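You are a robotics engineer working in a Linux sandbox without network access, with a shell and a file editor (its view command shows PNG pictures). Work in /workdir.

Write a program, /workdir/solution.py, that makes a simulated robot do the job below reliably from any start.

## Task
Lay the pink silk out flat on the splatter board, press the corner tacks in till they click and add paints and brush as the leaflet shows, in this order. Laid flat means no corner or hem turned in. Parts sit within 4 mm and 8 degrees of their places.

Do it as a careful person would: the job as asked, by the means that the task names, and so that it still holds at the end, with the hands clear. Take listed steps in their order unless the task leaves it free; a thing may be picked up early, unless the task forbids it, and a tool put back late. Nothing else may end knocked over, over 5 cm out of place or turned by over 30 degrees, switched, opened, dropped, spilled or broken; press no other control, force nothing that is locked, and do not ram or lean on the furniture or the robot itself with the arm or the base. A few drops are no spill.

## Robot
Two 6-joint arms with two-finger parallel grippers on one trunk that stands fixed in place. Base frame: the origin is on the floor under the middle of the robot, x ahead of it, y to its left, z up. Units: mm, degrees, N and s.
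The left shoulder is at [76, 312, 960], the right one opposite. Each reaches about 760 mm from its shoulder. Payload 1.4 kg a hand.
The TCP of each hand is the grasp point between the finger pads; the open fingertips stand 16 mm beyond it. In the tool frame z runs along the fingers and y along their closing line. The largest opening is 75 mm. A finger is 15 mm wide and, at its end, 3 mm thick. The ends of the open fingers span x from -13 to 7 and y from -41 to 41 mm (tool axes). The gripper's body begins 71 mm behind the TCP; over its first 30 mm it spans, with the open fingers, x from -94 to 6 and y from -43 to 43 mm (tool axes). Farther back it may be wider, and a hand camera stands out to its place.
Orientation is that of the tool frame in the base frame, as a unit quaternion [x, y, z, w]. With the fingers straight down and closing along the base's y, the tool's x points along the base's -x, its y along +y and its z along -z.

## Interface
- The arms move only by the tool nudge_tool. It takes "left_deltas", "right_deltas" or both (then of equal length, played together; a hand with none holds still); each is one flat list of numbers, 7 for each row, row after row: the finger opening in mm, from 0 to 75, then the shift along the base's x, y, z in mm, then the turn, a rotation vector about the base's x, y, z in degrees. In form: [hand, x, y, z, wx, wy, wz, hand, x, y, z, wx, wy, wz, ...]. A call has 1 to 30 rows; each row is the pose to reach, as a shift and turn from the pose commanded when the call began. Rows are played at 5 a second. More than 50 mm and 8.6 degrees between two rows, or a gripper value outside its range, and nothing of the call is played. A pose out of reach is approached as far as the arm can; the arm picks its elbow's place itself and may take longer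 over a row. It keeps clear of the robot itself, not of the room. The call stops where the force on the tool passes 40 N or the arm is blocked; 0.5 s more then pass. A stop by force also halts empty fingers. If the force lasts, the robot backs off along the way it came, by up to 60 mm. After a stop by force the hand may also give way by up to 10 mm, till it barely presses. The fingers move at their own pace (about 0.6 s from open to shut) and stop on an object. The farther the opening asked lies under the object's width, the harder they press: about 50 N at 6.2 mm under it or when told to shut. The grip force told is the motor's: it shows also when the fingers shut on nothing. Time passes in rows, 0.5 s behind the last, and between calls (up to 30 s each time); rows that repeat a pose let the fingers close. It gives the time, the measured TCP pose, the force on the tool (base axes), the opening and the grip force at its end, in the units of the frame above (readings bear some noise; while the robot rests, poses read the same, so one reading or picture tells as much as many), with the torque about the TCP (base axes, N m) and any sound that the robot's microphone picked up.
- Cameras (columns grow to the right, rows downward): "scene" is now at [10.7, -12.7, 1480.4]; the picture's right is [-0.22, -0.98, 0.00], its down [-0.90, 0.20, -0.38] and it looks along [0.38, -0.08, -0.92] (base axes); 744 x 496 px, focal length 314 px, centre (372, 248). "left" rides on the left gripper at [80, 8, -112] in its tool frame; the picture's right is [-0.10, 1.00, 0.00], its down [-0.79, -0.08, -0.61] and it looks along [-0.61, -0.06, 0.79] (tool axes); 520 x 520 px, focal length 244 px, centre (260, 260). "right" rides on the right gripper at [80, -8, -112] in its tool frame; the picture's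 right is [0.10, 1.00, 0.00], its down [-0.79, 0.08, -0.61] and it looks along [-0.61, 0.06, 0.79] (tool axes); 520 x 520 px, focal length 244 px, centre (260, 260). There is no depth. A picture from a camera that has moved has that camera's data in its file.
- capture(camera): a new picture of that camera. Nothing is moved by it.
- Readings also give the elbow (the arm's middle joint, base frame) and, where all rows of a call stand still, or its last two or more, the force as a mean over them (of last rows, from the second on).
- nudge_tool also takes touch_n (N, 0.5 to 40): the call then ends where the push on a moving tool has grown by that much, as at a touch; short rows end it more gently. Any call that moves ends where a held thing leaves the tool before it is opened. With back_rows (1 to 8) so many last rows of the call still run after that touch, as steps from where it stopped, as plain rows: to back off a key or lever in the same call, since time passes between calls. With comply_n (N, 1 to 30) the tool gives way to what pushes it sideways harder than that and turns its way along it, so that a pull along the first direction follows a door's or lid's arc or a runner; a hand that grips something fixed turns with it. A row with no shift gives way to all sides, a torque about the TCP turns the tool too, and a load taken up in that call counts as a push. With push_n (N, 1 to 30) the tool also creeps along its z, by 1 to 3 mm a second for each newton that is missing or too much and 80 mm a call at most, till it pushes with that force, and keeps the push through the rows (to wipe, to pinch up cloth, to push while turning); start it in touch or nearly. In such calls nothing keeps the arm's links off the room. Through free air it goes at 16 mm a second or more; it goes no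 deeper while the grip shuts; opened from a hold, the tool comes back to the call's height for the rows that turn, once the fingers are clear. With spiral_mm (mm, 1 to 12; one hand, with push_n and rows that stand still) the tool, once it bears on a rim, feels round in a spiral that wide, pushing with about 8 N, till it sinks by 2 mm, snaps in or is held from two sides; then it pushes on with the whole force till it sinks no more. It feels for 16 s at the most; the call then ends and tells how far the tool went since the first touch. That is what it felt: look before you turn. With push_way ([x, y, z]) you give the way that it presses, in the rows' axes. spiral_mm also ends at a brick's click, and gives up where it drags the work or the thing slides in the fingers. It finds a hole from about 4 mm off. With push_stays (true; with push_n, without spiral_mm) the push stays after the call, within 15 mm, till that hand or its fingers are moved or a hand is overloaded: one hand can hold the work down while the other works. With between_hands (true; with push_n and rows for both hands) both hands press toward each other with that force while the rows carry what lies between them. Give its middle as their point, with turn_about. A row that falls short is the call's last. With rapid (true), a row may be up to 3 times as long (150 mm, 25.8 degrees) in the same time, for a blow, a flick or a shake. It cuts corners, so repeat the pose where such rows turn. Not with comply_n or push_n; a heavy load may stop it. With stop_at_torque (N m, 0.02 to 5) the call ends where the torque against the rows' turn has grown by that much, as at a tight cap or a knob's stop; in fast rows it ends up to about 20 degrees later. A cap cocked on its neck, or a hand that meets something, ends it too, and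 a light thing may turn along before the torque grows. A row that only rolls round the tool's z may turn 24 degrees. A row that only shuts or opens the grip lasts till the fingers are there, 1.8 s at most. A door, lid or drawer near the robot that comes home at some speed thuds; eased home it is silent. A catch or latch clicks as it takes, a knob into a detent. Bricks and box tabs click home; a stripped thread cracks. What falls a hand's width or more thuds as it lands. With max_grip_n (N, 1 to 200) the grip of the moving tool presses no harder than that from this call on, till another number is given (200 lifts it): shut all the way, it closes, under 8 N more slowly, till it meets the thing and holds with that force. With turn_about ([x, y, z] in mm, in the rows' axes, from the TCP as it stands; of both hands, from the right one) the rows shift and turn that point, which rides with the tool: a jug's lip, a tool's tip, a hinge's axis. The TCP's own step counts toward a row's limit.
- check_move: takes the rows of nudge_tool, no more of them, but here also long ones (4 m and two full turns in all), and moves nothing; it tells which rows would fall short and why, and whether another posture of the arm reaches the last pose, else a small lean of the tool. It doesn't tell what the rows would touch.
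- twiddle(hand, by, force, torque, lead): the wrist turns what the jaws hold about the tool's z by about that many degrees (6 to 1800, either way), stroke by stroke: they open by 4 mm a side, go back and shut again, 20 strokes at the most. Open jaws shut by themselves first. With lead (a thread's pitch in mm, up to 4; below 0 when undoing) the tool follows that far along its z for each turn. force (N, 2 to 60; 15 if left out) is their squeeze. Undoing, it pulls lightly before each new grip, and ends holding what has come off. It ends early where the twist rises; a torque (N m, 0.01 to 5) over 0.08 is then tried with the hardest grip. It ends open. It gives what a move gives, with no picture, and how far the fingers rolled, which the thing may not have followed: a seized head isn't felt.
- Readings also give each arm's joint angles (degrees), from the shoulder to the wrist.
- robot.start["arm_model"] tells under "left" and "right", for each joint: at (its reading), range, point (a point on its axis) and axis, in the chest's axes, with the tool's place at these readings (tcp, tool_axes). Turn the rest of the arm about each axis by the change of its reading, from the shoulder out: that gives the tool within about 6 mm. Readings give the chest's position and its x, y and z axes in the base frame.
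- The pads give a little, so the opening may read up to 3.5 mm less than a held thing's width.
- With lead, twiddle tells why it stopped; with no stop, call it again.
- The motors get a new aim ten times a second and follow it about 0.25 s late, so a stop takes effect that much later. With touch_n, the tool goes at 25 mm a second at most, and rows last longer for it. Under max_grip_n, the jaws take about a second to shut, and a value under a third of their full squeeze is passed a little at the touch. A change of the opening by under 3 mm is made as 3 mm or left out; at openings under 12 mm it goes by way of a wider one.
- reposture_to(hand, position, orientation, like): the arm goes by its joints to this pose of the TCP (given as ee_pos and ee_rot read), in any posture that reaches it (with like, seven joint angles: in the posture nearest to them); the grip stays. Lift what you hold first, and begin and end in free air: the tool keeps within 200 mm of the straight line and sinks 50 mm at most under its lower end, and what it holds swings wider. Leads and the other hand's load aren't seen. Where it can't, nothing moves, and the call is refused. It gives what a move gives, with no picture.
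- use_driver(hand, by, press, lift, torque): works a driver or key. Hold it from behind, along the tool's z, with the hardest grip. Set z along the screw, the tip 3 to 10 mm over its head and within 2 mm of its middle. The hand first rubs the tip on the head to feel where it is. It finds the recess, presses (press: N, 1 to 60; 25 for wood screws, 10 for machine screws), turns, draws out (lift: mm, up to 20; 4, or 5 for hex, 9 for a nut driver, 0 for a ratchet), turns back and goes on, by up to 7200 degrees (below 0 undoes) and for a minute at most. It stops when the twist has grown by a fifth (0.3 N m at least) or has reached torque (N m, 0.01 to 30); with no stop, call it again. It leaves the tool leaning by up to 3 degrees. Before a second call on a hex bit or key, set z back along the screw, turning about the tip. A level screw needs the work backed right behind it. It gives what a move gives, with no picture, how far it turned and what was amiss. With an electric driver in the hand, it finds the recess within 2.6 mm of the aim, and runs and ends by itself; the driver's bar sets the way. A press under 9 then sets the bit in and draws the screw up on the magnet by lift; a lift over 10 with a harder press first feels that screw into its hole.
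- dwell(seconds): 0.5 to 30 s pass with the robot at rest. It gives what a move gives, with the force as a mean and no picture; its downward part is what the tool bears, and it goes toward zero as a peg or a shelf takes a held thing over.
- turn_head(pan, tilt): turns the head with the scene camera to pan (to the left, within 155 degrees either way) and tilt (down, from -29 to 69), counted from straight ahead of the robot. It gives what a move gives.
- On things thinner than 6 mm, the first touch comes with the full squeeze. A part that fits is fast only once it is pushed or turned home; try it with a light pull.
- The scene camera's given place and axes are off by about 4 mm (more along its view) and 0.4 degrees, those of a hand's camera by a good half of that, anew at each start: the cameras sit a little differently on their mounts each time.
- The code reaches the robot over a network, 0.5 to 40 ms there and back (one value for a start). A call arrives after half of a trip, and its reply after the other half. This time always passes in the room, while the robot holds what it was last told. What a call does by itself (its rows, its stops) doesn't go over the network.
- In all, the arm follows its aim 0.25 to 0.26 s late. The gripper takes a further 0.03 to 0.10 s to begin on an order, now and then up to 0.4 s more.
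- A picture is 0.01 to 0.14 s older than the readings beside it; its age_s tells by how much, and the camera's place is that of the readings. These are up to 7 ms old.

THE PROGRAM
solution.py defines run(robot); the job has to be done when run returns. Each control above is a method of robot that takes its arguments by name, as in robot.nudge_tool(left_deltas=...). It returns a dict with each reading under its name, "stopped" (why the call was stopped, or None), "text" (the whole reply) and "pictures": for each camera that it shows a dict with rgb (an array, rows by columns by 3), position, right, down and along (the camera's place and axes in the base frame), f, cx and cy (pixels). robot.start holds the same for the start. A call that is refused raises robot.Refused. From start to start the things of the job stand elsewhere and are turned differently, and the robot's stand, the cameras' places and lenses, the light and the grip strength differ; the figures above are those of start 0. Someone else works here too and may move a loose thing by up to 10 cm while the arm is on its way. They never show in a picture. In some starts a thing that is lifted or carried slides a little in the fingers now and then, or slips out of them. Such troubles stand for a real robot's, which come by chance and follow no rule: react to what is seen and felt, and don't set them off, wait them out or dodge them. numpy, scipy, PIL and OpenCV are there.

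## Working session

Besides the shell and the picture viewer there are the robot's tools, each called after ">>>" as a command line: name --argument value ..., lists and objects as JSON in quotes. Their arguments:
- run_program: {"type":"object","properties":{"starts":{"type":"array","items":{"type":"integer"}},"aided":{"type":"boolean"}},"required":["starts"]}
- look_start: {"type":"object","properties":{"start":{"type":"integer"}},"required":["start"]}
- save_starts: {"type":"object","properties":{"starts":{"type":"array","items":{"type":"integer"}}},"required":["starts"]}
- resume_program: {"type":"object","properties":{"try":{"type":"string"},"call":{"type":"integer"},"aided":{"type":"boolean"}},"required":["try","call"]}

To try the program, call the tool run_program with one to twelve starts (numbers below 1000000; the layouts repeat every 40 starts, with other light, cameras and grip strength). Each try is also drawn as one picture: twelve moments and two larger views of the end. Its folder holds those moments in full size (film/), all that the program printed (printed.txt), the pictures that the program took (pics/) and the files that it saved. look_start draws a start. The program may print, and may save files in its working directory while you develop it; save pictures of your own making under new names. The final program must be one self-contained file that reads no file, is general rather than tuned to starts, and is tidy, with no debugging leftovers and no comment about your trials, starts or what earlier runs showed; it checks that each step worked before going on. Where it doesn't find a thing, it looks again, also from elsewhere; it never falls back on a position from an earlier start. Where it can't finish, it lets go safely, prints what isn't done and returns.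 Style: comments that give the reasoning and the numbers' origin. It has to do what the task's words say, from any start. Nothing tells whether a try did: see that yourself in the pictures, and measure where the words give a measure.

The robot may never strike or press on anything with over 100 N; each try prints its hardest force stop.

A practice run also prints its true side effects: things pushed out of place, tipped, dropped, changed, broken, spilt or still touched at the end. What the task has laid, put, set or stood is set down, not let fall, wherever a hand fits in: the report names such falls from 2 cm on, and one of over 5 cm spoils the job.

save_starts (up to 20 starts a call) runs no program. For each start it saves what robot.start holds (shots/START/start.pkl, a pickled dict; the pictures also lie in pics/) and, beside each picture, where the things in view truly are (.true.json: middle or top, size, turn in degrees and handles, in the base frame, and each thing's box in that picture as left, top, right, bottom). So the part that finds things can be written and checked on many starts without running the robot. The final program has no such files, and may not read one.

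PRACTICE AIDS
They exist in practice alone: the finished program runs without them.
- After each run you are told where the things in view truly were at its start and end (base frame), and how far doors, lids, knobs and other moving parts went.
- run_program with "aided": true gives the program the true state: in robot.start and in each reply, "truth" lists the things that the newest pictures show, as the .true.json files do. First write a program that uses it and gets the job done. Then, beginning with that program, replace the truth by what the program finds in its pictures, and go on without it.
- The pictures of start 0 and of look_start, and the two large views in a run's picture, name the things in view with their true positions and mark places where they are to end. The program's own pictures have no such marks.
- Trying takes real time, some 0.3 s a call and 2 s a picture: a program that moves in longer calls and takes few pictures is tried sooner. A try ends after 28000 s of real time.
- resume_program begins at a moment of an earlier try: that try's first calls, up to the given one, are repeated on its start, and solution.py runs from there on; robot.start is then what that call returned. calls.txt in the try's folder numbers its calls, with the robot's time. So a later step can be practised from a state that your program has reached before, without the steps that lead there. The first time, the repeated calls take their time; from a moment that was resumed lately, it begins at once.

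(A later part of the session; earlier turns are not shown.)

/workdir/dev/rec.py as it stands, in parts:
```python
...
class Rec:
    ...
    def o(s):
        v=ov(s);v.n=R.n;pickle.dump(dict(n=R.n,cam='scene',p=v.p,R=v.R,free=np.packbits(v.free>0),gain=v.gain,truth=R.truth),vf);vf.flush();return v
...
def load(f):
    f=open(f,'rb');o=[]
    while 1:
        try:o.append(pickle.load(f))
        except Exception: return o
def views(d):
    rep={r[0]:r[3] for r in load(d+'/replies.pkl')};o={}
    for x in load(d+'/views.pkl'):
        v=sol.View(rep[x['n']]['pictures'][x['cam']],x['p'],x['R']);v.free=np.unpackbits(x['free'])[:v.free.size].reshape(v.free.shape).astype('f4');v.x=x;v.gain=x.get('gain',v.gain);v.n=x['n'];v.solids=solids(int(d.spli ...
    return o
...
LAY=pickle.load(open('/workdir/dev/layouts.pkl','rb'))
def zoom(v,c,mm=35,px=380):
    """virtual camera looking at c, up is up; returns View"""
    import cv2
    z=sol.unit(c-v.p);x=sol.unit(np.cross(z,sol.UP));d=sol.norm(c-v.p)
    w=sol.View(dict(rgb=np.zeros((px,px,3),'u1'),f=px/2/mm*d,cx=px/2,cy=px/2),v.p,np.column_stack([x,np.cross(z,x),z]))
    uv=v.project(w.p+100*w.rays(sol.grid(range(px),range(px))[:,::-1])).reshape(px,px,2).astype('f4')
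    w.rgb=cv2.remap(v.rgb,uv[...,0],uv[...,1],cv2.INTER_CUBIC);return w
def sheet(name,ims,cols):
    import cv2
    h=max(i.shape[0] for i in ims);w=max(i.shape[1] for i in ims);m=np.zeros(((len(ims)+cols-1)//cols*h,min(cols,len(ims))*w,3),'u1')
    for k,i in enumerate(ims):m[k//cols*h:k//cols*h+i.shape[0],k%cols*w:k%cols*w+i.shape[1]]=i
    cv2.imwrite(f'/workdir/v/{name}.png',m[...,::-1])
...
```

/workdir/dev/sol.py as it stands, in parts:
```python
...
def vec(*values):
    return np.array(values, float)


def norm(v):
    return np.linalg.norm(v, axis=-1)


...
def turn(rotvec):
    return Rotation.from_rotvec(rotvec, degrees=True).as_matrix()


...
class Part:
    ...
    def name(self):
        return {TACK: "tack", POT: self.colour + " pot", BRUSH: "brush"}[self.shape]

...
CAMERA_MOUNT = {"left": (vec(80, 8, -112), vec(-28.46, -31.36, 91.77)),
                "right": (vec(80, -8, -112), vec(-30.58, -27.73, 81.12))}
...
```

```bash
cd /workdir
for k in 73 63 75; do dev/o "031_start$k" 200 | awk '/found/{f=1} f' | grep -v 'seated\|before pick\|found <\|snap' | grep -n -B7 -A2 'TROUBLE\|stopped' | cut -d' ' -f1- | head -46; echo ======; done
```

```text
10-[202 309s] gripped 15.5 [1. 0.3 0.3] <tack [88.6 254. -2.1] tilt 40@92 q0.93 err [-1.4 1. -0.1] t40>
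11-[210 321s] held <tack [-134.5 -97.7 58.2] tilt 0@103 q0.89 err [0.5 0.3 0.2] t1> <tack [-134.6 -97.8 58.2] tilt 0@114 q0.90 err [0.4 0.2 0.2] t1> 15.5
12-[213 323s] held <tack [-129.4 -94.8 31.1] tilt 0@179 q0.89 err [-0.4 0.2 0.1] t1> <tack [-129.4 -94.8 31.2] tilt 0@177 q0.89 err [-0.4 0.2 0.2] t1> 15.5
13-[219 328s] down [-0.2 0.5 -0.1] [-1.1 3.7 0.5] <tack [-131.3 -94.4 8.9] tilt 0@-71 q0.00 err [-0.3 0.6 -0.1] t1>
14-[222 332s] pressed 15 [-0.3 1. 17.1] True <tack [-133.3 -92.8 3.3] tilt 0@-55 q0.00 err [-2.3 2.2 -4.7] t1>
15-[233 352s] examined 2 <tack [-169.6 447.4 -0.6] tilt 4@-109 q0.78 err [-2.6 -0.6 0.4] t0> [-2.1 -0.2 0.3]
16-[233 352s] plan 6.44 left -20.0 [131. 95. 9.] [0. 0. 1.]
17:[236 356s] TROUBLE the tack is no longer where it was
18-[264 407s] examined 2 <tack [-77.1 456.9 -3.2] tilt 33@-1 q0.95 err [-0.1 -0.1 0.8] t35> [-0.3 0. 1.1]
19-[264 407s] plan 4.79 left 25.0 [131. 95. 9.] [0. 0. 1.]
20-[274 416s] gripped 15.5 [-0.1 0.5 -0.1] <tack [-78.2 456.9 -2.8] tilt 34@-2 q0.95 err [-1.2 -0.1 1.2] t35>
21-[282 429s] held <tack [131.6 94.5 64.5] tilt 1@-162 q0.79 err [0.6 0.5 0.5] t2> <tack [131.8 94.5 64.4] tilt 0@-168 q0.80 err [0.8 0.5 0.4] t2> 15.5
22-[285 430s] held <tack [129. 94.2 32.4] tilt 1@-105 q0.86 err [0. 0.2 0.4] t1> <tack [128.9 94.2 32.4] tilt 1@-115 q0.88 err [-0.1 0.2 0.4] t1> 15.5
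23-[294 438s] down [0.1 0.2 -0.2] [-1. 0.9 2. ] <tack [131.1 95.2 8.8] tilt 0@-35 q0.00 err [0.1 0.2 -0.2] t1>
24-[297 442s] pressed 15 [-3.4 1.1 16.3] True <tack [128.6 95.6 3.8] tilt 1@-13 q0.00 err [-2.4 0.6 -4.2] t1>
25-[308 458s] examined 2 <tack [-191.2 369. 1. ] tilt 1@-71 q0.81 err [-0.2 -0. 2. ] t0> [-0.2 -0.2 1.8]
26-[308 458s] plan 4.9 left 0.0 [-131. 95. 9.] [0. 0. 1.]
27:[324 464s] TROUBLE the tack is no longer where it was
28-[352 513s] examined 2 <tack [-191. 369. 0.7] tilt 0@-16 q0.80 err [0. 0. 1.7] t0> [-0.1 0.1 0.9]
29-[352 513s] plan 7.53 left -20.0 [-131. 95. 9.] [0. 0. 1.]
--
53-[521 699s] examined 2 <yellow pot [125.2 395.8 0.5] tilt 0@-131 q0.88 err [-0.8 -0.2 0.5] t0> [-0.7 0.3 0.8]
54-[521 699s] plan 4.22 left 5.0 [-119. 198. 9.5] [0. 0. 1.]
55-[535 713s] gripped 34.6 [2.1 0.5 0.5] <yellow pot [126.3 395.3 0.1] tilt 0@131 q0.90 err [-0.7 -1.7 0.1] t0>
56-[543 724s] held <yellow pot [-117.7 198.5 61. ] tilt 0@45 q0.48 err [1.3 0.5 -2. ] t0> <yellow pot [-113.7 197.5 60. ] tilt 19@158 q0.64 err [5.3 -0.5 -3. ] t0> 34.6
57-[546 726s] held <yellow pot [-116.2 194.6 32.1] tilt 0@-143 q0.66 err [3.8 -0.4 -2.9] t18> <yellow pot [-115.5 195.5 26.9] tilt 18@-25 q0.87 err [4.5 0.5 -8.1] t18> 34.6
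58-[552 733s] stir 0.0 3.14 <yellow pot [-120.1 199.4 12.6] tilt 0@-68 q0.00 err [6.9 -1.6 -7.4] t1>
59-[554 738s] down [-1.1 1.3 2.9] [-0.7 0.3 7.9] <yellow pot [-120.2 199.5 12.4] tilt 0@-68 q0.00 err [6.8 -1.5 -7.6] t1>
60:[560 742s] TROUBLE the yellow pot is not home in its seat
61:[585 782s] TROUBLE no loose yellow pot is to be seen
62:[604 822s] TROUBLE no loose yellow pot is to be seen
63-[628 882s] examined 2 <tack [131.2 -94.5 7. ] tilt 0@141 q0.96 err [0.2 0.5 -1. ] t0> [15.4 2.3 -23.4]
64-[628 882s] plan 1.95 right 15.0 [131. -95. 9.] [0. 0. 1.]
65-[639 892s] gripped 0.0 [-0.2 -0.2 -0.6] <tack [131.2 -94.7 7.7] tilt 1@171 q0.57 err [0.2 0.3 -0.3] t0>
66:[639 892s] TROUBLE the tack is not properly in the fingers
67-[668 947s] examined 2 <tack [131.2 -94.5 7.1] tilt 0@114 q0.96 err [0.2 0.5 -0.9] t0> [0.2 0.5 -0.6]
68-[668 947s] plan 3.46 left 50.0 [131. -95. 9.] [0. 0. 1.]
69-[684 970s] gripped 15.2 [2. -1.5 4.1] <tack [129.8 -94.4 7.8] tilt 1@78 q0.97 err [-1.2 0.6 -0.2] t0>
70- [686] None heard: pop
71-[692 977s] held <tack [130.6 -94. 52.2] tilt 3@128 q0.74 err [-1.4 1. -0.8] t8> <tack [131.8 -95.1 52.8] tilt 8@134 q0.83 err [-0.2 -0.1 -0.2] t8> 15.2
72-[695 978s] held <tack [130. -97.3 32.5] tilt 2@154 q0.75 err [-1. 0.7 -0.5] t5> <tack [130.1 -97.4 32.9] tilt 4@147 q0.77 err [-0.9 0.6 -0.1] t5> 15.5
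73:[695 978s] TROUBLE out of the left arm's reach
74- [699] None left hand out of reach, approached as far as the arm can: row 1 (row 1: the arm can't take that pose from this posture; short by 0.0 mm and 3.0 degrees)
75-[732 1048s] examined 2 <tack [126.5 -90.7 16. ] tilt 32@128 q0.99 err [0.5 0.3 0. ] t34> [0. 0.2 -0.1]
76-[732 1048s] plan 4.65 right 35.0 [131. -95. 9.] [0. 0. 1.]
77-[747 1060s] gripped 0.0 [0.2 0.7 -0.5] <tack [125. -91.1 17.1] tilt 33@129 q0.88 err [-1. -0.1 1.1] t34>
======
1-[112 196s] examined 2 <tack [-119.1 255.9 -3.7] tilt 36@91 q0.85 err [-0.1 -0.1 0.3] t36> [-0.3 -0.1 -0.1]
2-[112 196s] plan 8.47 right 65.0 [131. -95. 9.] [0. 0. 1.]
3:[124 214s] TROUBLE out of the right arm's reach
4-[153 288s] examined 2 <tack [-37.6 475.6 -0.3] tilt 1@-125 q0.99 err [0.4 -0.4 0.7] t0> [-0.4 -0.2 0.4]
5-[153 288s] plan 10.41 left 10.0 [-131. 95. 9.] [0. 0. 1.]
--
39-[350 531s] stir 5.25 4.13 <tack [-133.5 96.7 18.4] tilt 1@-35 q0.00 err [0.5 -0.3 -1.6] t1>
40-[355 536s] held <tack [-132.6 96.8 28.3] tilt 1@-2 q0.88 err [0.4 -0.2 0.3] t1> <tack [-132.5 96.8 28.4] tilt 0@69 q0.88 err [0.5 -0.2 0.4] t1> 15.4
41-[364 544s] down [0.4 -0.1 0. ] [1.2 -0.5 4.4] <tack [-130.6 94.9 9. ] tilt 0@-174 q0.00 err [0.4 -0.1 0. ] t1>
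42-[367 548s] pressed 15 [-1.6 -0.2 14.9] True <tack [-130.6 94.7 6.3] tilt 0@-98 q0.00 err [0.4 -0.3 -1.7] t1>
43-[378 565s] examined 2 <red pot [42.8 502.5 0.4] tilt 0@149 q0.88 err [-0.2 -0.5 0.4] t0> [-1.2 -0.9 2.1]
44-[378 565s] plan 3.89 left 25.0 [55. 198. 9.5] [0. 0. 1.]
45-[388 574s] gripped 35.2 [0.5 0.5 0.1] <red pot [44.5 503.1 -0.4] tilt 1@-152 q0.97 err [0.5 -0.9 -1.4] t0>
46: [390] stopped in row 3 (left hand): the held thing left the tool; the commanded pose is now the measured one stopped in row 3 (left hand): the held thing left the tool; the commanded pose is now the 
47:[390 576s] TROUBLE the left arm was stopped
48-[418 624s] examined 2 <red pot [43.8 488.1 -0.2] tilt 0@-146 q0.80 err [-0.2 0.1 -0.2] t0> [-0.1 0.3 0.2]
49-[418 624s] plan 6.7 left 45.0 [55. 198. 9.5] [0. 0. 1.]
--
64-[526 740s] held <black pot [-60.7 197.7 30.8] tilt 0@-127 q1.00 err [0.3 -0.3 -0.2] t1> <black pot [-60.6 197.4 30.7] tilt 3@-123 q1.00 err [0.4 -0.6 -0.3] t1> 35.0
65-[537 749s] down [-0.4 0.1 -1.4] [-0.5 -0.2 3.8] <black pot [-61.5 198.2 8.1] tilt 0@-15 q0.00 err [0.5 0.2 -0.9] t0>
66-[548 765s] examined 2 <yellow pot [133.4 259. -0.2] tilt 0@-146 q0.91 err [0.4 0. -0.2] t0> [0.3 0.4 -0.2]
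67-[548 765s] plan 6.44 left 40.0 [-119. 198. 9.5] [0. 0. 1.]
68-[562 779s] gripped 34.7 [-0.5 -0.7 0.6] <yellow pot [133.8 256.7 -1.1] tilt 2@-106 q0.86 err [1.8 -2.3 -1.1] t1>
69-[570 791s] held <yellow pot [-118.9 196.5 60.2] tilt 1@5 q0.04 err [1.1 1.5 16.2] t1> <yellow pot [-120.8 195.1 70.3] tilt 0@-75 q0.70 err [-0.8 0.1 26.3] t1> 34.0
70-[573 793s] held <yellow pot [-117.6 198. 35. ] tilt 0@127 q0.55 err [0.4 0. 26. ] t1> <yellow pot [-117.3 198.3 34.8] tilt 1@48 q0.57 err [0.7 0.3 25.8] t1> 34.0
71: [576] stopped in row 1 (left hand): the force on the tool passed its limit at 42 N (the readings are from after the stop); the commanded pose is now the measured one stopped in row 1 (left hand): the
72:[576 796s] TROUBLE the left arm was stopped
73-[620 867s] examined 2 <yellow pot [183.6 288. -1. ] tilt 90@135 q0.94 err [-0.4 -1. 1. ] t90> [-0. -0.2 -0.4]
74-[620 867s] plan 9.75 left -50.0 [-119. 198. 9.5] [0. 0. 1.]
75-[634 881s] gripped 34.7 [-0.2 -0. 0.1] <yellow pot [184.2 288. -1.4] tilt 90@135 q0.88 err [0.2 -0. 0.6] t90>
76-[642 895s] held <yellow pot [-120.2 195.4 62.2] tilt 1@77 q0.94 err [-0.2 -0.6 0.2] t179> <yellow pot [-118.7 195.3 62.6] tilt 6@179 q0.92 err [1.3 -0.7 0.6] t179> 34.7
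77-[645 897s] held <yellow pot [-118.4 195.9 32.4] tilt 0@126 q1.00 err [-0.4 -1.1 0.4] t179> <yellow pot [-118. 196.6 32. ] tilt 3@-120 q0.95 err [0. -0.4 -0. ] t179> 34.7
78-[655 905s] down [0.3 0.6 0.2] [-0.9 0.4 3.6] <yellow pot [-118.6 198.6 9.8] tilt 0@178 q0.00 err [-0.6 -0.4 0.8] t179>
79:[661 908s] TROUBLE the yellow pot is not home in its seat
80-[691 968s] examined 2 <yellow pot [-119.2 198.4 8.4] tilt 0@19 q0.82 err [-0.2 -0.6 -0.6] t180> [-0. 0.1 -0.3]
81-[695 976s] examined 2 <brush [123.7 439.8 -5.3] tilt 90@8 q1.00 err [0.7 -0.2 0.7] t90> [-0.7 0.7 -0.1]
======
9-[233 343s] plan 4.36 left 0.0 [-131. -95. 9.] [0. 0. 1.]
10-[242 352s] gripped 15.3 [0.3 0.2 0.6] <tack [-18.2 260.9 -0.2] tilt 0@122 q0.75 err [-0.2 -0.1 -0.2] t0>
11-[250 364s] held <tack [-130.4 -96.6 62. ] tilt 0@-59 q0.85 err [-0.4 0.4 -0. ] t1> <tack [-130.4 -96.6 62. ] tilt 1@-68 q0.85 err [-0.4 0.4 -0. ] t1> 15.3
12-[253 365s] held <tack [-131.1 -95.3 33.5] tilt 0@143 q0.98 err [-0.1 -0.3 0.5] t0> <tack [-131.1 -95.3 33.5] tilt 0@-102 q0.98 err [-0.1 -0.3 0.5] t0> 15.3
13-[262 374s] down [-1.3 -0.3 0.2] [-1.7 3. 1. ] <tack [-132.2 -95.3 9.2] tilt 0@-140 q0.00 err [-1.2 -0.3 0.2] t0>
14- [265] None left hand out of reach, approached as far as the arm can: row 1 (row 1: the arm would meet the robot's body; short by 3.0 mm and 0.0 degrees)
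15-[265 377s] pressed 15 [1. -1.2 11.9] False <tack [-132.7 -94.6 6.5] tilt 0@-142 q0.00 err [-1.7 0.4 -2.5] t0>
16:[269 381s] TROUBLE the tack is not home in its seat
17-[300 451s] examined 2 <tack [-131.3 -94.9 7.3] tilt 2@-106 q0.88 err [-0.3 0.1 -0.7] t0> [4.4 9.6 9.7]
18-[300 451s] plan 4.38 right 0.0 [-131. -95. 9.] [0. 0. 1.]
--
27-[353 509s] gripped 15.6 [0.2 1.2 0.6] <tack [-90.9 469.1 0.8] tilt 1@-141 q0.90 err [1.1 0.1 0.8] t1>
28-[361 521s] held <tack [128.4 88.4 67.4] tilt 1@123 q0.86 err [-0.6 0.4 0.4] t1> <tack [128.6 88.4 67.2] tilt 2@73 q0.87 err [-0.4 0.4 0.2] t1> 15.6
29-[364 522s] held <tack [130.5 95. 30.1] tilt 1@-159 q0.92 err [-0.5 0. 0.1] t1> <tack [130.5 94.9 30. ] tilt 2@-143 q0.92 err [-0.5 -0.1 0. ] t1> 15.6
30-[375 531s] down [-0.2 -1.1 1.1] [1.9 -0.4 1.2] <tack [130.7 94. 10.1] tilt 0@-30 q0.00 err [-0.3 -1. 1.1] t1>
31-[377 534s] pressed 12 [-3.4 1.1 12.3] True <tack [129.5 94.4 5.6] tilt 1@-24 q0.00 err [-1.5 -0.6 -2.4] t1>
32-[388 551s] examined 2 <tack [-166. 244.2 -2.1] tilt 42@168 q0.86 err [-0. 0.2 -0.1] t44> [0.3 0.2 0.8]
33-[388 551s] plan inf left -70.0 [-131. 95. 9.] [0. 0. 1.]
34:[388 551s] TROUBLE no hand can take the tack to its place
35-[416 601s] examined 2 <tack [-166. 243.9 -2.4] tilt 42@167 q0.77 err [-0. -0.1 -0.4] t44> [0.3 0.3 0.2]
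36-[416 601s] plan 214.46 right -45.0 [-12. -228. -4.] [-0.6 0. 0.8]
37:[422 617s] TROUBLE the tack is no longer where it was
38-[451 671s] examined 2 <tack [-165.9 244.1 -2.5] tilt 43@168 q0.78 err [0.1 0.1 -0.5] t44> [0.2 0.2 -0.5]
39-[451 671s] plan inf left -70.0 [-131. 95. 9.] [0. 0. 1.]
40:[451 671s] TROUBLE no hand can take the tack to its place
41-[480 727s] examined 2 <tack [-165.9 244. -2.3] tilt 42@169 q0.80 err [0.1 -0. -0.3] t44> [0.2 -0. -0.4]
42-[480 727s] plan inf left -70.0 [-131. 95. 9.] [0. 0. 1.]
43:[480 727s] TROUBLE no hand can take the tack to its place
44-[508 777s] examined 2 <tack [-165.9 244. -2.1] tilt 42@168 q0.82 err [0.1 0. -0.1] t44> [0.4 0.2 0.7]
45-[508 777s] plan inf left -70.0 [-131. 95. 9.] [0. 0. 1.]
46:[508 777s] TROUBLE no hand can take the tack to its place
47-[536 829s] examined 2 <tack [-166.1 243.8 -2.5] tilt 43@168 q0.85 err [-0.1 -0.2 -0.5] t44> [0.1 -0.1 -0.4]
48-[536 829s] plan inf left -70.0 [-131. 95. 9.] [0. 0. 1.]
49:[536 829s] TROUBLE no hand can take the tack to its place
50-[565 885s] examined 2 <tack [-166.1 243.9 -2.5] tilt 42@168 q0.82 err [-0.1 -0.1 -0.5] t44> [0.2 -0. 0.4]
51-[565 885s] plan inf left -70.0 [-131. 95. 9.] [0. 0. 1.]
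52:[565 885s] TROUBLE no hand can take the tack to its place
53-[593 935s] examined 2 <tack [-166.1 244. -2.7] tilt 42@168 q0.81 err [-0.1 -0. -0.7] t44> [0.2 0.4 0.1]
54-[593 935s] plan inf left -70.0 [-131. 95. 9.] [0. 0. 1.]
55:[593 935s] TROUBLE no hand can take the tack to its place
56-Stopped, as no hand can take the tack to its place. Not done: tack, red pot, blue pot, black pot, yellow pot, brush.
======
```

```bash
cd /workdir/dev; cat > calls.py <<'E'
"""calls.py run a b [hand] [thing]: compact list of calls"""
import sys,rec,numpy as np
run,a,b=sys.argv[1],int(sys.argv[2]),int(sys.argv[3]);hand=sys.argv[4] if len(sys.argv)>4 else 'left';thing=sys.argv[5] if len(sys.argv)>5 else 'tack'
B=rec.LAY[int(run.split('start')[-1])%40][0]
import pickle
f=open(f'/workdir/runs/{run}/replies.pkl','rb')
while 1:
    try:n,name,kw,r=pickle.load(f)
    except Exception:break
    if a<=n<=b and name!='check_move':
        p=np.array(r[hand+'_ee_pos'])-B
        T=[t for t in r.get('truth',[]) if t['name'].endswith(thing)]
        t=min(T,key=lambda t:np.linalg.norm(t['centre']-B-p)) if T else None
        d=kw.get(hand+'_deltas')
        print(n,name[:5],f"{r['t']:.1f}",len(d)//7 if d else '',np.array(d[-7:]) if d else '',p,np.array(r[hand+'_ft_force']),r[hand+'_gripper_width'],t and (t['centre']-B,t['tilt']),'STOP' if r['stopped'] else '')
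E
python3 calls.py 031_start62 509 541 | sed -E 's/array//g; s/ +/ /g'; python3 calls.py 030_start17 0 1000 | sed -E 's/array//g; s/ +/ /g' | head; ls ../runs/030_start17
```

```text
0 start 464.8 [-42.3 483.8 -2. ] [ 0.9 0.5 -1.2] 36.0 (([-39., 484., -23.]), 0) 
1 nudge 465.8 2 [36. 0. 0. 10. 0. 0. 0.] [-42.6 483.7 6.1] [ 1.2 0.1 -0.6] 36.0 (([-38., 484., -23.]), 0) 
2 nudge 466.5 1 [36. 0. 0. 2. 0. 0. 0.] [-42.8 483.7 8.1] [ 1.3 0.8 -0.8] 36.0 (([-38., 484., -23.]), 0) 
3 nudge 469.2 1 [0. 0. 0. 0. 0. 0. 0.] [-46. 483.1 9.3] [ 1. 0.5 -0.1] 0.0 (([131., 95., 8.]), 0) 
4 nudge 470.3 3 [0. 0. 0. 0. 0. 0. 0.] [-46. 483.1 9.3] [-0.1 -0.6 -1.4] 0.0 (([131., 95., 8.]), 0) 
5 nudge 471.5 3 [0. 0. 0. 6. 0. 0. 0.] [-45.7 483.1 13.5] [ 0.4 0.6 -1.3] 0.0 (([131., 95., 8.]), 0) 
6 nudge 472.6 3 [0. 0. 0. 6. 0. 0. 0.] [-46.8 482.9 19.2] [ 0.2 0.1 -0.2] 0.0 (([131., 95., 8.]), 0) 
7 nudge 473.7 3 [0. 0. 0. 6. 0. 0. 0.] [-46.7 483.7 25.2] [ 0.6 0.2 -0.4] 0.0 (([131., 95., 8.]), 0) 
8 nudge 474.8 3 [0. 0. 0. 6. 0. 0. 0.] [-45.8 483.1 31.2] [ 0.7 0.5 -0.7] 0.0 (([131., 95., 8.]), 0) 
9 nudge 476.0 3 [0. 0. 0. 6. 0. 0. 0.] [-46.8 482.8 37.2] [-0.2 0.1 -0.9] 0.0 (([131., 95., 8.]), 0) 
calls.txt
film
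film.png
out.txt
printed.txt
replies.pkl
solution.py
views.pklTraceback (most recent call last):
  File "/workdir/dev/calls.py", line 11, in <module>
    p=np.array(r[hand+'_ee_pos'])-B
               ~^^^^^^^^^^^^^^^^
KeyError: 'left_ee_pos'
```

```bash
cd /workdir/dev
sed -i "s/if a<=n<=b and name!='check_move':/if a<=n<=b and hand+'_ee_pos' in r:/" calls.py; python3 calls.py 031_start62 509 541 | sed -E 's/array//g; s/ +/ /g' | cut -c1-170
cat > /tmp/a.py <<'E'
import sys;sys.path.insert(0,'/workdir/dev')
import rec,sol,numpy as np,gc
ims=[]
for run,ns in (('031_start73',(542,543,545,546,559,560)),('031_start63',(569,570,572,573,660,661))):
    V=rec.views('/workdir/runs/'+run);B=rec.LAY[int(run[9:])%40][0]
    for n in ns:
        if n in V:
            v=V[n];t=[t for t in v.x['truth'] if 'yellow' in t['name'] and 'pot' in t['name']]
            c=t[0]['centre']-B if t else sol.vec(-119,198,40)
            w=rec.zoom(v,c,50,250);import cv2;cv2.putText(w.rgb,f"{n} {v.x['cam']}",(3,12),0,.45,(255,0,0));ims.append(w.rgb)
        else: ims.append(np.zeros((250,250,3),'u1'))
    del V;gc.collect()
rec.sheet('a',ims,6)
E
python3 /tmp/a.py
```

```text
511 nudge 757.0 5 [ 0. 0.2 -3.8 -40.9 0.4 0. -1.2] [ -7.7 348.2 2.9] [-0.3 1. 0.6] 36.4 (([ -1., 349., 11.]), 54) 
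514 nudge 758.1 2 [ 0. 2.4 -0.3 -6.4 -0.5 -0.2 1. ] [ -7.9 347.7 -5.3] [-1.1 0.1 0.6] 36.4 (([ -1., 348., 3.]), 54) 
515 nudge 758.8 1 [ 0. 2. 0.3 -1.5 0.1 -0.3 0.1] [ -6.3 347.1 -6.6] [-1.3 0.8 0.9] 36.4 (([ 0., 348., 2.]), 54) 
516 nudge 759.5 1 [ 0. -1.6 2.3 -1.1 0.1 0.6 -0.6] [ -7. 348.6 -7.7] [-0.6 -0.3 0.9] 36.4 (([ 0., 348., 1.]), 54) 
517 nudge 760.5 2 [ 0. 4.1 0.3 12.5 -0.2 -1.1 0.4] [ -4.7 349.8 -2.3] [ 0.9 -0.1 -1.6] 36.4 (([ 2., 349., 6.]), 54) 
518 nudge 761.4 2 [ 0. -7.4 -3.1 -11.8 -0.2 1.2 -0.3] [ -4.6 347.7 -3.3] [0.8 0.2 1. ] 36.4 (([ 2., 349., 5.]), 54) 
519 nudge 762.2 1 [ 0. -0.5 1. 5.8 0.5 0. 0. ] [ -9. 347.3 -5.4] [ 1.8 0.2 -2. ] 36.4 (([ -2., 348., 2.]), 55) 
520 nudge 762.9 1 [ 0. 4.3 2.3 2.8 -0.5 -1.2 0.1] [ -7.6 347.6 -4.2] [ 1.6 0.2 -1. ] 36.4 (([ -1., 347., 4.]), 54) 
521 nudge 763.6 1 [ 0. 4.1 2.4 2.6 0.4 -0.3 0.3] [ -6.2 351.3 -3.5] [-0.7 -0.1 -1.1] 36.4 (([ 0., 351., 5.]), 54) 
522 nudge 764.3 1 [ 0. -3.5 -6.2 -1.8 -0.7 0.2 -0.6] [ -5.8 347.7 -2.6] [-0.2 0.2 0. ] 36.4 (([ 1., 349., 6.]), 54) 
523 nudge 765.4 2 [ 0. -13.3 0.6 -20. 0.4 3.2 0.4] [-11. 347.6 -9. ] [0. 0. 0.7] 36.4 (([ -4., 348., -1.]), 55) STOP
524 nudge 766.3 2 [ 0. -3. -0.7 -4.1 -0. 0.6 0.2] [-10.6 347.2 -9.1] [0.1 0.7 1.1] 36.4 (([ -4., 348., -1.]), 54) 
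525 nudge 767.4 3 [ 0. 7.2 -0.2 24.1 0.1 -1.5 -0. ] [-10.7 345.9 5.5] [ 0.3 -0.1 -2. ] 36.4 (([ -4., 347., 13.]), 55) 
526 nudge 768.3 2 [ 0. -1.2 -1.5 34.2 -0.1 0.3 -0.1] [-12.1 344.5 38.7] [-0.1 1.3 -1.2] 36.4 (([ -6., 346., 46.]), 55) 
527 nudge 772.1 25 [ 0. -106.9 -69.3 9.3 42.3 46.1 -83.3] [-71.9 301.4 85.4] [-1.4 2.5 0.5] 36.4 (([-66., 296., 84.]), 89) 
528 nudge 772.8 10 [ 0. -43. -25.7 -32.9 16. 23.3 -39.9] [-71.8 301.3 85.5] [-0.7 1. -0.1] 36.4 (([-66., 296., 84.]), 89) 
529 nudge 777.2 19 [ 0. -178.6 242.7 155.7 -12.7 -3.8 102.5] [-252.7 540.4 235.6] [0.5 0.5 0.3] 36.4 (([-258., 558., 228.]), 87) 
530 nudge 781.2 [-252.6 540.5 235.7] [-0.7 0. 0.2] 36.4 (([-258., 558., 229.]), 87) 
531 nudge 784.9 [-252.6 540.6 235.9] [ 0.1 1. -0.9] 36.4 (([-258., 558., 229.]), 87) 
533 nudge 791.0 [-252.6 540.8 236.1] [-0.2 -0.2 -0.6] 36.4 (([-258., 559., 229.]), 87) 
535 nudge 793.2 [-252.6 540.9 236.3] [ 0.6 -0.7 0.2] 36.4 (([-258., 559., 229.]), 87) 
537 nudge 795.6 [-252.6 541. 236.4] [-0.3 0.2 -0.6] 36.4 (([-258., 559., 229.]), 87) 
539 nudge 799.6 [-252.6 541. 236.6] [ 0.8 0.3 -0.4] 36.4 (([-258., 559., 229.]), 87) 
540 nudge 804.6 22 [ 75. 109. -260. -122.6 -0.8 2. -124.6] [-140.9 281.9 120.6] [0.1 0.4 1.3] 74.9 (([131., 95., 8.]), 0) 
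```

View /workdir/v/a.png

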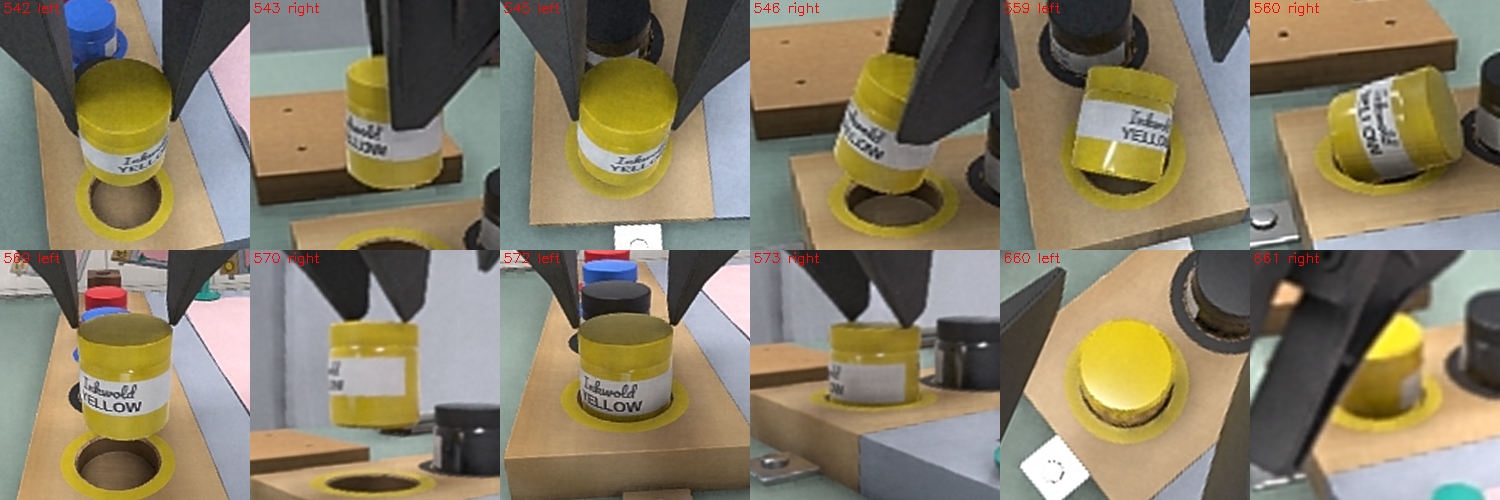

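```bash
cd /workdir/dev; ./o '031_start73' 200 | awk '/^\[62[0-9]/{f=1} f' | head -9; ./o '031_start75' 120 | grep -A3 '^ \[265\]' | cut -c1-200; python3 calls.py 031_start73 630 641 right | sed -E 's/array//g; s/ +/ /g' | cut -c1-170
cat > /tmp/b.py <<'E'
import sys;sys.path.insert(0,'/workdir/dev')
import rec,sol,numpy as np,glob,pickle
for f in sorted(glob.glob('/workdir/runs/0*/snap*.pkl')):
    try:o=pickle.load(open(f,'rb'))
    except Exception as e: print(f,e);continue
    print(f.split('/')[3],*[(a.mount-sol.CAMERA_MOUNT[a.name][0],len(a.tips),np.ptp(a.tips,axis=0) if a.tips else '') for a in o.robot.arms])
E
python3 /tmp/b.py | sed -E 's/array//g; s/ +/ /g'; python3 pic.py b 031_start73 4 0.7 631-638 745-746
```

```text
[623 862s] found <tack [115.8 -96.9 30.4] tilt 1@136 q0.57 err [-15.2 -1.9 22.4] t0>
[623 862s] found <brush [72.9 474.5 3.4] tilt 91@-5 q0.79 err [-1.1 0.5 9.4] t90>
[623 862s] seated <tack [127.3 -92.1 10.5] tilt 1@-135 q0.38 err [-3.7 2.9 2.5] t0>
[623 862s] seated <tack [-131.2 -94.3 7.6] tilt 1@72 q0.40 err [-0.2 0.7 -0.4] t0>
[623 862s] seated <tack [131. 94.6 7.3] tilt 2@121 q0.49 err [-0. -0.4 -0.7] t0>
[623 862s] seated <tack [-131. 95.6 7.7] tilt 1@93 q0.71 err [-0. 0.6 -0.3] t0>
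[628 882s] examined 2 <tack [131.2 -94.5 7. ] tilt 0@141 q0.96 err [0.2 0.5 -1. ] t0> [15.4 2.3 -23.4]
[628 882s] plan 1.95 right 15.0 [131. -95. 9.] [0. 0. 1.]
[632 886s] before pick <tack [131.3 -94.6 7.3] tilt 0@163 q1.00 err [0.3 0.4 -0.7] t0> [0.1 -0. 0.3]
 [265] None left hand out of reach, approached as far as the arm can: row 1 (row 1: the arm would meet the robot's body;
[265 377s] pressed 15 [1. -1.2 11.9] False <tack [-132.7 -94.6 6.5] tilt 0@-142 q0.00 err [-1.7 0.4 -2.5] t0>
 [267] None heard: snap
[269 381s] TROUBLE the tack is not home in its seat
630 nudge 885.6 9 [ 35.6 15.9 -16.5 -45.2 -0.6 0.3 -44.4] [ 123.5 -105.5 100.3] [-0.6 0.2 0.7] 36.0 (([131., -95., 8.]), 0) 
631 nudge 886.4 1 [35.6 -0.9 0.5 -3.8 0.4 0.1 0. ] [ 123.4 -105.5 97.1] [ 0.3 -0.2 0.7] 36.0 (([131., -95., 8.]), 0) 
633 nudge 887.3 1 [ 35.6 -1.4 0.9 -28.5 0.1 -0. 0.2] [ 122.1 -105.7 68.1] [-2.2 0.2 0.5] 36.0 (([131., -95., 8.]), 0) 
635 nudge 888.6 3 [ 35.6 -0.6 2.7 -21.4 -0. -0.1 0.2] [ 122.4 -104.1 48. ] [-0.7 -0.4 1.2] 36.0 (([131., -95., 8.]), 0) 
636 nudge 889.3 1 [35.6 0.2 -1.3 -1.1 0.1 -0.1 -0.1] [ 121.3 -104.8 46.4] [-1.2 -0.4 0.9] 36.0 (([131., -95., 8.]), 0) 
637 nudge 890.1 1 [35.6 5.4 0.9 3.7 0.3 -0.9 0. ] [ 124.2 -104.3 46.7] [-2.3 -0.3 1.1] 36.0 (([131., -95., 8.]), 0) 
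638 nudge 890.8 1 [35.6 -3.6 -0.9 0.1 -0.5 0.8 -0.1] [ 122.2 -104.8 46.7] [-1. -0.8 0.5] 36.0 (([131., -95., 8.]), 0) 
639 nudge 891.9 1 [0. 0. 0. 0. 0. 0. 0.] [ 122.2 -104.9 46.6] [-0.7 -1. -0.5] 0.0 (([131., -95., 8.]), 0) 
640 nudge 892.9 2 [ 0. 0. -0.3 -0.1 -0. 0. -0. ] [ 122.3 -105.2 46.8] [-2.5 0. 0.1] 0.0 (([131., -95., 8.]), 0) 
641 nudge 893.8 1 [19. 0. 0. 0. 0. 0. 0.] [ 122.4 -105.3 46.9] [-2. 0. 0.4] 19.1 (([131., -95., 8.]), 0) 
021_start5 (([-1. , -1.3, 2. ]), 6, ([0.1, 0.2, 0.4])) (([ 3.1, -0.5, 0.6]), 2, ([0.1, 0. , 0.1]))
023_start128 (([-2.3, -0.4, 3.1]), 6, ([0.2, 0.1, 0.3])) (([-4.3, 1. , 9. ]), 2, ([0.1, 0. , 0. ]))
023_start128 (([-2.3, -0.4, 3.1]), 6, ([0.2, 0.1, 0.3])) (([-4.3, 1. , 9. ]), 2, ([0.1, 0. , 0. ]))
023_start128 (([-2.3, -0.4, 3.1]), 6, ([0.2, 0.1, 0.3])) (([-4.3, 1. , 9. ]), 2, ([0.1, 0. , 0. ]))
023_start128 (([-2.3, -0.4, 3.1]), 6, ([0.2, 0.1, 0.3])) (([-4.3, 1. , 9. ]), 2, ([0.1, 0. , 0. ]))
023_start128 (([-2.3, -0.4, 3.1]), 6, ([0.2, 0.1, 0.3])) (([-4.3, 1. , 9. ]), 2, ([0.1, 0. , 0. ]))
023_start128 (([-2.3, -0.4, 3.1]), 6, ([0.2, 0.1, 0.3])) (([-4.3, 1. , 9. ]), 2, ([0.1, 0. , 0. ]))
023_start128 (([-2.3, -0.4, 3.1]), 6, ([0.2, 0.1, 0.3])) (([-4.3, 1. , 9. ]), 2, ([0.1, 0. , 0. ]))
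023_start128 (([-2.3, -0.4, 3.1]), 6, ([0.2, 0.1, 0.3])) (([-4.3, 1. , 9. ]), 2, ([0.1, 0. , 0. ]))
023_start128 (([-2.3, -0.4, 3.1]), 6, ([0.2, 0.1, 0.3])) (([-4.3, 1. , 9. ]), 2, ([0.1, 0. , 0. ]))
023_start128 (([-2.3, -0.4, 3.1]), 6, ([0.2, 0.1, 0.3])) (([-4.3, 1. , 9. ]), 2, ([0.1, 0. , 0. ]))
023_start128 (([-2.3, -0.4, 3.1]), 6, ([0.2, 0.1, 0.3])) (([-4.3, 1. , 9. ]), 2, ([0.1, 0. , 0. ]))
023_start128 (([-2.3, -0.4, 3.1]), 6, ([0.2, 0.1, 0.3])) (([-4.3, 1. , 9. ]), 2, ([0.1, 0. , 0. ]))
023_start26 (([-3.1, -2. , 5.1]), 4, ([0.2, 0.1, 0.1])) (([-2.6, 0.6, 1. ]), 2, ([0. , 0.1, 0.2]))
023_start65 (([ 2.4, -3.2, 2.2]), 5, ([ 8.9, 4.2, 11.5])) (([-3.4, 0.3, 2.1]), 2, ([0.2, 0.1, 0.1]))
023_start65 (([ 2.4, -3.2, 2.2]), 5, ([ 8.9, 4.2, 11.5])) (([-3.4, 0.3, 2.1]), 2, ([0.2, 0.1, 0.1]))
023_start65 (([ 2.4, -3.2, 2.2]), 5, ([ 8.9, 4.2, 11.5])) (([-3.4, 0.3, 2.1]), 2, ([0.2, 0.1, 0.1]))
023_start65 (([ 2.4, -3.2, 2.2]), 5, ([ 8.9, 4.2, 11.5])) (([-3.4, 0.3, 2.1]), 2, ([0.2, 0.1, 0.1]))
023_start65 (([ 2.4, -3.2, 2.2]), 5, ([ 8.9, 4.2, 11.5])) (([-3.4, 0.3, 2.1]), 2, ([0.2, 0.1, 0.1]))
023_start65 (([ 2.4, -3.2, 2.2]), 5, ([ 8.9, 4.2, 11.5])) (([-3.4, 0.3, 2.1]), 2, ([0.2, 0.1, 0.1]))
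023_start65 (([ 2.4, -3.2, 2.2]), 5, ([ 8.9, 4.2, 11.5])) (([-3.4, 0.3, 2.1]), 2, ([0.2, 0.1, 0.1]))
023_start65 (([ 2.4, -3.2, 2.2]), 5, ([ 8.9, 4.2, 11.5])) (([-3.4, 0.3, 2.1]), 2, ([0.2, 0.1, 0.1]))
023_start65 (([ 2.4, -3.2, 2.2]), 5, ([ 8.9, 4.2, 11.5])) (([-3.4, 0.3, 2.1]), 2, ([0.2, 0.1, 0.1]))
023_start65 (([ 2.4, -3.2, 2.2]), 5, ([ 8.9, 4.2, 11.5])) (([-3.4, 0.3, 2.1]), 2, ([0.2, 0.1, 0.1]))
023_start65 (([ 2.4, -3.2, 2.2]), 5, ([ 8.9, 4.2, 11.5])) (([-3.4, 0.3, 2.1]), 2, ([0.2, 0.1, 0.1]))
023_start65 (([ 2.4, -3.2, 2.2]), 5, ([ 8.9, 4.2, 11.5])) (([-3.4, 0.3, 2.1]), 2, ([0.2, 0.1, 0.1]))
023_start85 (([-1.9, -1. , 2.5]), 6, ([0.4, 0.5, 1.6])) (([ 0.2, -0.4, 2. ]), 2, ([0.1, 0. , 0.1]))
023_start85 (([-1.9, -1. , 2.5]), 6, ([0.4, 0.5, 1.6])) (([ 0.2, -0.4, 2. ]), 2, ([0.1, 0. , 0.1]))
023_start85 (([-1.9, -1. , 2.5]), 6, ([0.4, 0.5, 1.6])) (([ 0.2, -0.4, 2. ]), 2, ([0.1, 0. , 0.1]))
023_start85 (([-1.9, -1. , 2.5]), 6, ([0.4, 0.5, 1.6])) (([ 0.2, -0.4, 2. ]), 2, ([0.1, 0. , 0.1]))
023_start85 (([-1.9, -1. , 2.5]), 6, ([0.4, 0.5, 1.6])) (([ 0.2, -0.4, 2. ]), 2, ([0.1, 0. , 0.1]))
023_start85 (([-1.9, -1. , 2.5]), 6, ([0.4, 0.5, 1.6])) (([ 0.2, -0.4, 2. ]), 2, ([0.1, 0. , 0.1]))
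023_start85 (([-1.9, -1. , 2.5]), 6, ([0.4, 0.5, 1.6])) (([ 0.2, -0.4, 2. ]), 2, ([0.1, 0. , 0.1]))
023_start85 (([-1.9, -1. , 2.5]), 6, ([0.4, 0.5, 1.6])) (([ 0.2, -0.4, 2. ]), 2, ([0.1, 0. , 0.1]))
023_start85 (([-1.9, -1. , 2.5]), 6, ([0.4, 0.5, 1.6])) (([ 0.2, -0.4, 2. ]), 2, ([0.1, 0. , 0.1]))
023_start85 (([-1.9, -1. , 2.5]), 6, ([0.4, 0.5, 1.6])) (([ 0.2, -0.4, 2. ]), 2, ([0.1, 0. , 0.1]))
023_start85 (([-1.9, -1. , 2.5]), 6, ([0.4, 0.5, 1.6])) (([ 0.2, -0.4, 2. ]), 2, ([0.1, 0. , 0.1]))
023_start85 (([-1.9, -1. , 2.5]), 6, ([0.4, 0.5, 1.6])) (([ 0.2, -0.4, 2. ]), 2, ([0.1, 0. , 0.1]))
024_start26 (([-3.1, -2. , 5.1]), 4, ([0.2, 0.1, 0.3])) (([-2.6, 0.6, 1.1]), 2, ([0.1, 0. , 0. ]))
024_start27 (([ 3.2, -0.9, -0.7]), 7, ([0.2, 0.2, 0.8])) (([ 1.1, 2.4, -0.4]), 7, ([0.3, 0.1, 0.6]))
025_start0 (([-4.5, 2.9, 7.1]), 5, ([0.1, 0.1, 0.2])) (([ 2. , 1.1, -2.2]), 3, ([0. , 0.1, 0.1]))
025_start26 (([-3.1, -2. , 5.1]), 5, ([6.6, 3.4, 8.9])) (([-2.7, 0.6, 1. ]), 2, ([0. , 0.1, 0.1]))
026_start17 (([-2.5, -0.3, 2.9]), 6, ([0.5, 0.4, 1.3])) (([0.2, 3.9, 2.9]), 2, ([0.1, 0.1, 0.3]))
026_start22 (([3. , 1.7, 0.2]), 3, ([0.1, 0.1, 0.6])) (([-0.2, 2. , 0.5]), 2, ([0.2, 0.1, 0.2]))
026_start30 (([1.3, 0.1, 0.6]), 6, ([0.1, 0.1, 0.3])) (([-1.8, -1.6, 0.8]), 2, ([0.1, 0.1, 0.3]))
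026_start33 (([-0.5, 0.9, 1.2]), 6, ([3.2, 1.3, 2.8])) (([-1.9, 0.8, 5.9]), 3, ([0.2, 0.2, 0.4]))
026_start5 (([-1.1, -1.4, 2. ]), 6, ([0.2, 0.2, 0.7])) (([ 3.1, -0.5, 0.6]), 2, ([0.1, 0. , 0.1]))
026_start8 (([-5.9, 0.1, 4.3]), 6, ([0.3, 0.2, 0.6])) (([ 2.4, -1.1, 2.2]), 2, ([0. , 0. , 0.1]))
031_start48 (([-1.8, -2.2, 2.6]), 6, ([0.2, 0.1, 0.4])) (([-1.6, 0.7, 1.2]), 2, ([0. , 0. , 0.1]))
031_start50 (([-3.4, -1.6, 4.4]), 6, ([0.2, 0.1, 0.3])) (([-1.5, 0.5, -0.1]), 2, ([0., 0., 0.]))
031_start54 (([0.3, 0.3, 1.2]), 5, ([0.2, 0.1, 0.3])) (([ 0.4, -1.3, 3. ]), 2, ([0.1, 0. , 0.1]))
031_start62 (([-3.6, -1.2, 4.6]), 5, ([0.1, 0.2, 0.2])) (([-0.8, -1.4, 1.3]), 2, ([0. , 0. , 0.1]))
031_start63 (([-1.6, 1.7, 3.1]), 4, ([0.1, 0.1, 0.2])) (([-5.6, -1.6, 5.9]), 2, ([0.1, 0.1, 0.2]))
031_start69 (([ 0.2, -1.8, -0.4]), 5, ([0.1, 0. , 0. ])) (([-0.8, 1.3, 2. ]), 2, ([0.1, 0.2, 0.7]))
031_start73 (([ 2.1, 2. , -2.1]), 6, ([0.1, 0.1, 0.2])) (([ 2.2, 0.1, -2.7]), 2, ([0. , 0. , 0.1]))
031_start75 (([ 3.1, -1.8, -4. ]), 5, ([0.2, 0.6, 1.8])) (([0.9, 1.7, 0.5]), 2, ([0. , 0.1, 0.1]))
```

View /workdir/v/b.png

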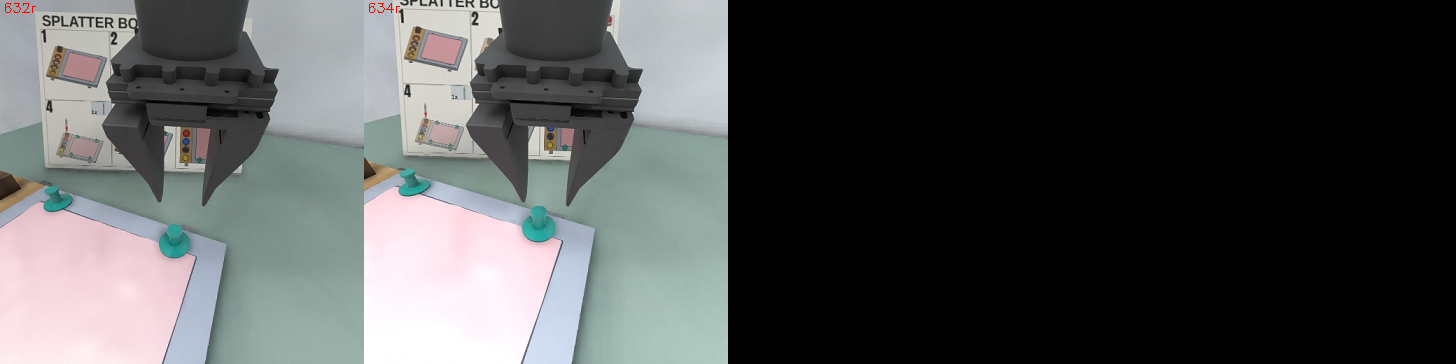

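```bash
cd /workdir/dev; cat > /tmp/b.py <<'E'
import sys;sys.path.insert(0,'/workdir/dev')
import rec,sol,numpy as np,glob,pickle
for d in sorted(glob.glob('/workdir/runs/031*')+glob.glob('/workdir/runs/026*')):
    X=rec.load(d+'/views.pkl')
    o=[]
    for cam in ('left','right'):
        last=None
        for x in X:
            if x['cam']==cam and x['board']:
                m=(x['p']-x['tcp'][0])@(x['R']@sol.turn(sol.CAMERA_MOUNT[cam][1]).T)-sol.CAMERA_MOUNT[cam][0]
                if last is None or sol.norm(m-last)>1.5:o.append(f"{cam[0]}{x['n']}{m}");last=m
    print(d[-11:],*o)
E
python3 /tmp/b.py | sed -E 's/array//g; s/ +/ /g'
```

```text
026_start17 l7[-2.5 -0.3 2.9] r20[0. 0. 0.] r24[0.2 3.9 3.1]
026_start22 l7[-0. -0. 0.] l11[3.1 1.8 0.2] r20[ 0. 0. -0.] r24[-0.3 2. 0.6]
026_start30 l7[1.3 0.1 0.7] r21[-0. -0. 0.] r25[-1.7 -1.6 0.7]
026_start33 l7[-0.5 0.9 1.2] l9[-2.1 0.3 2.6] l11[-0.5 0.9 1.3] r21[ 0. -0. -0.] r25[-1.9 0.8 5.9]
/026_start5 l7[-1.1 -1.4 2.2] r21[-0. -0. -0.] r25[ 3.1 -0.5 0.7]
/026_start8 l7[-5.7 0.1 4.2] r20[0. 0. 0.] r24[ 2.4 -1.1 2.1]
031_start48 l7[-1.8 -2.2 2.4] r20[-0. 0. 0.] r24[-1.6 0.6 1.1] r370[ 2.9 -3.7 -11. ] r452[-1.5 0.6 1.1] r532[ 2.9 0.6 -9.2] r591[-1.5 0.6 0.8]
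031_start50 l7[-3.3 -1.5 4.4] r20[-0. 0. 0.] r24[-1.5 0.5 -0.1]
031_start54 l7[0.4 0.3 1.3] r20[-0. -0. 0.] r24[ 0.4 -1.3 3. ]
031_start62 l7[-3.6 -1.2 4.6] r20[ 0. 0. -0.] r24[-0.9 -1.4 1.3]
031_start63 l7[-1.7 1.7 3. ] r20[ 0. -0. -0.] r24[-5.6 -1.6 6. ]
031_start69 l7[ 0.2 -1.8 -0.4] r21[-0. 0. 0.] r25[-0.8 1.4 2.3]
031_start73 l7[ 2.1 2. -2. ] r21[ 0. -0. -0.] r25[ 2.2 0.1 -2.7] r612[ 7.5 -7.2 -23.2]
031_start75 l7[ 3.1 -1.8 -4. ] r20[ 0. -0. -0.] r24[0.8 1.7 0.5]
```

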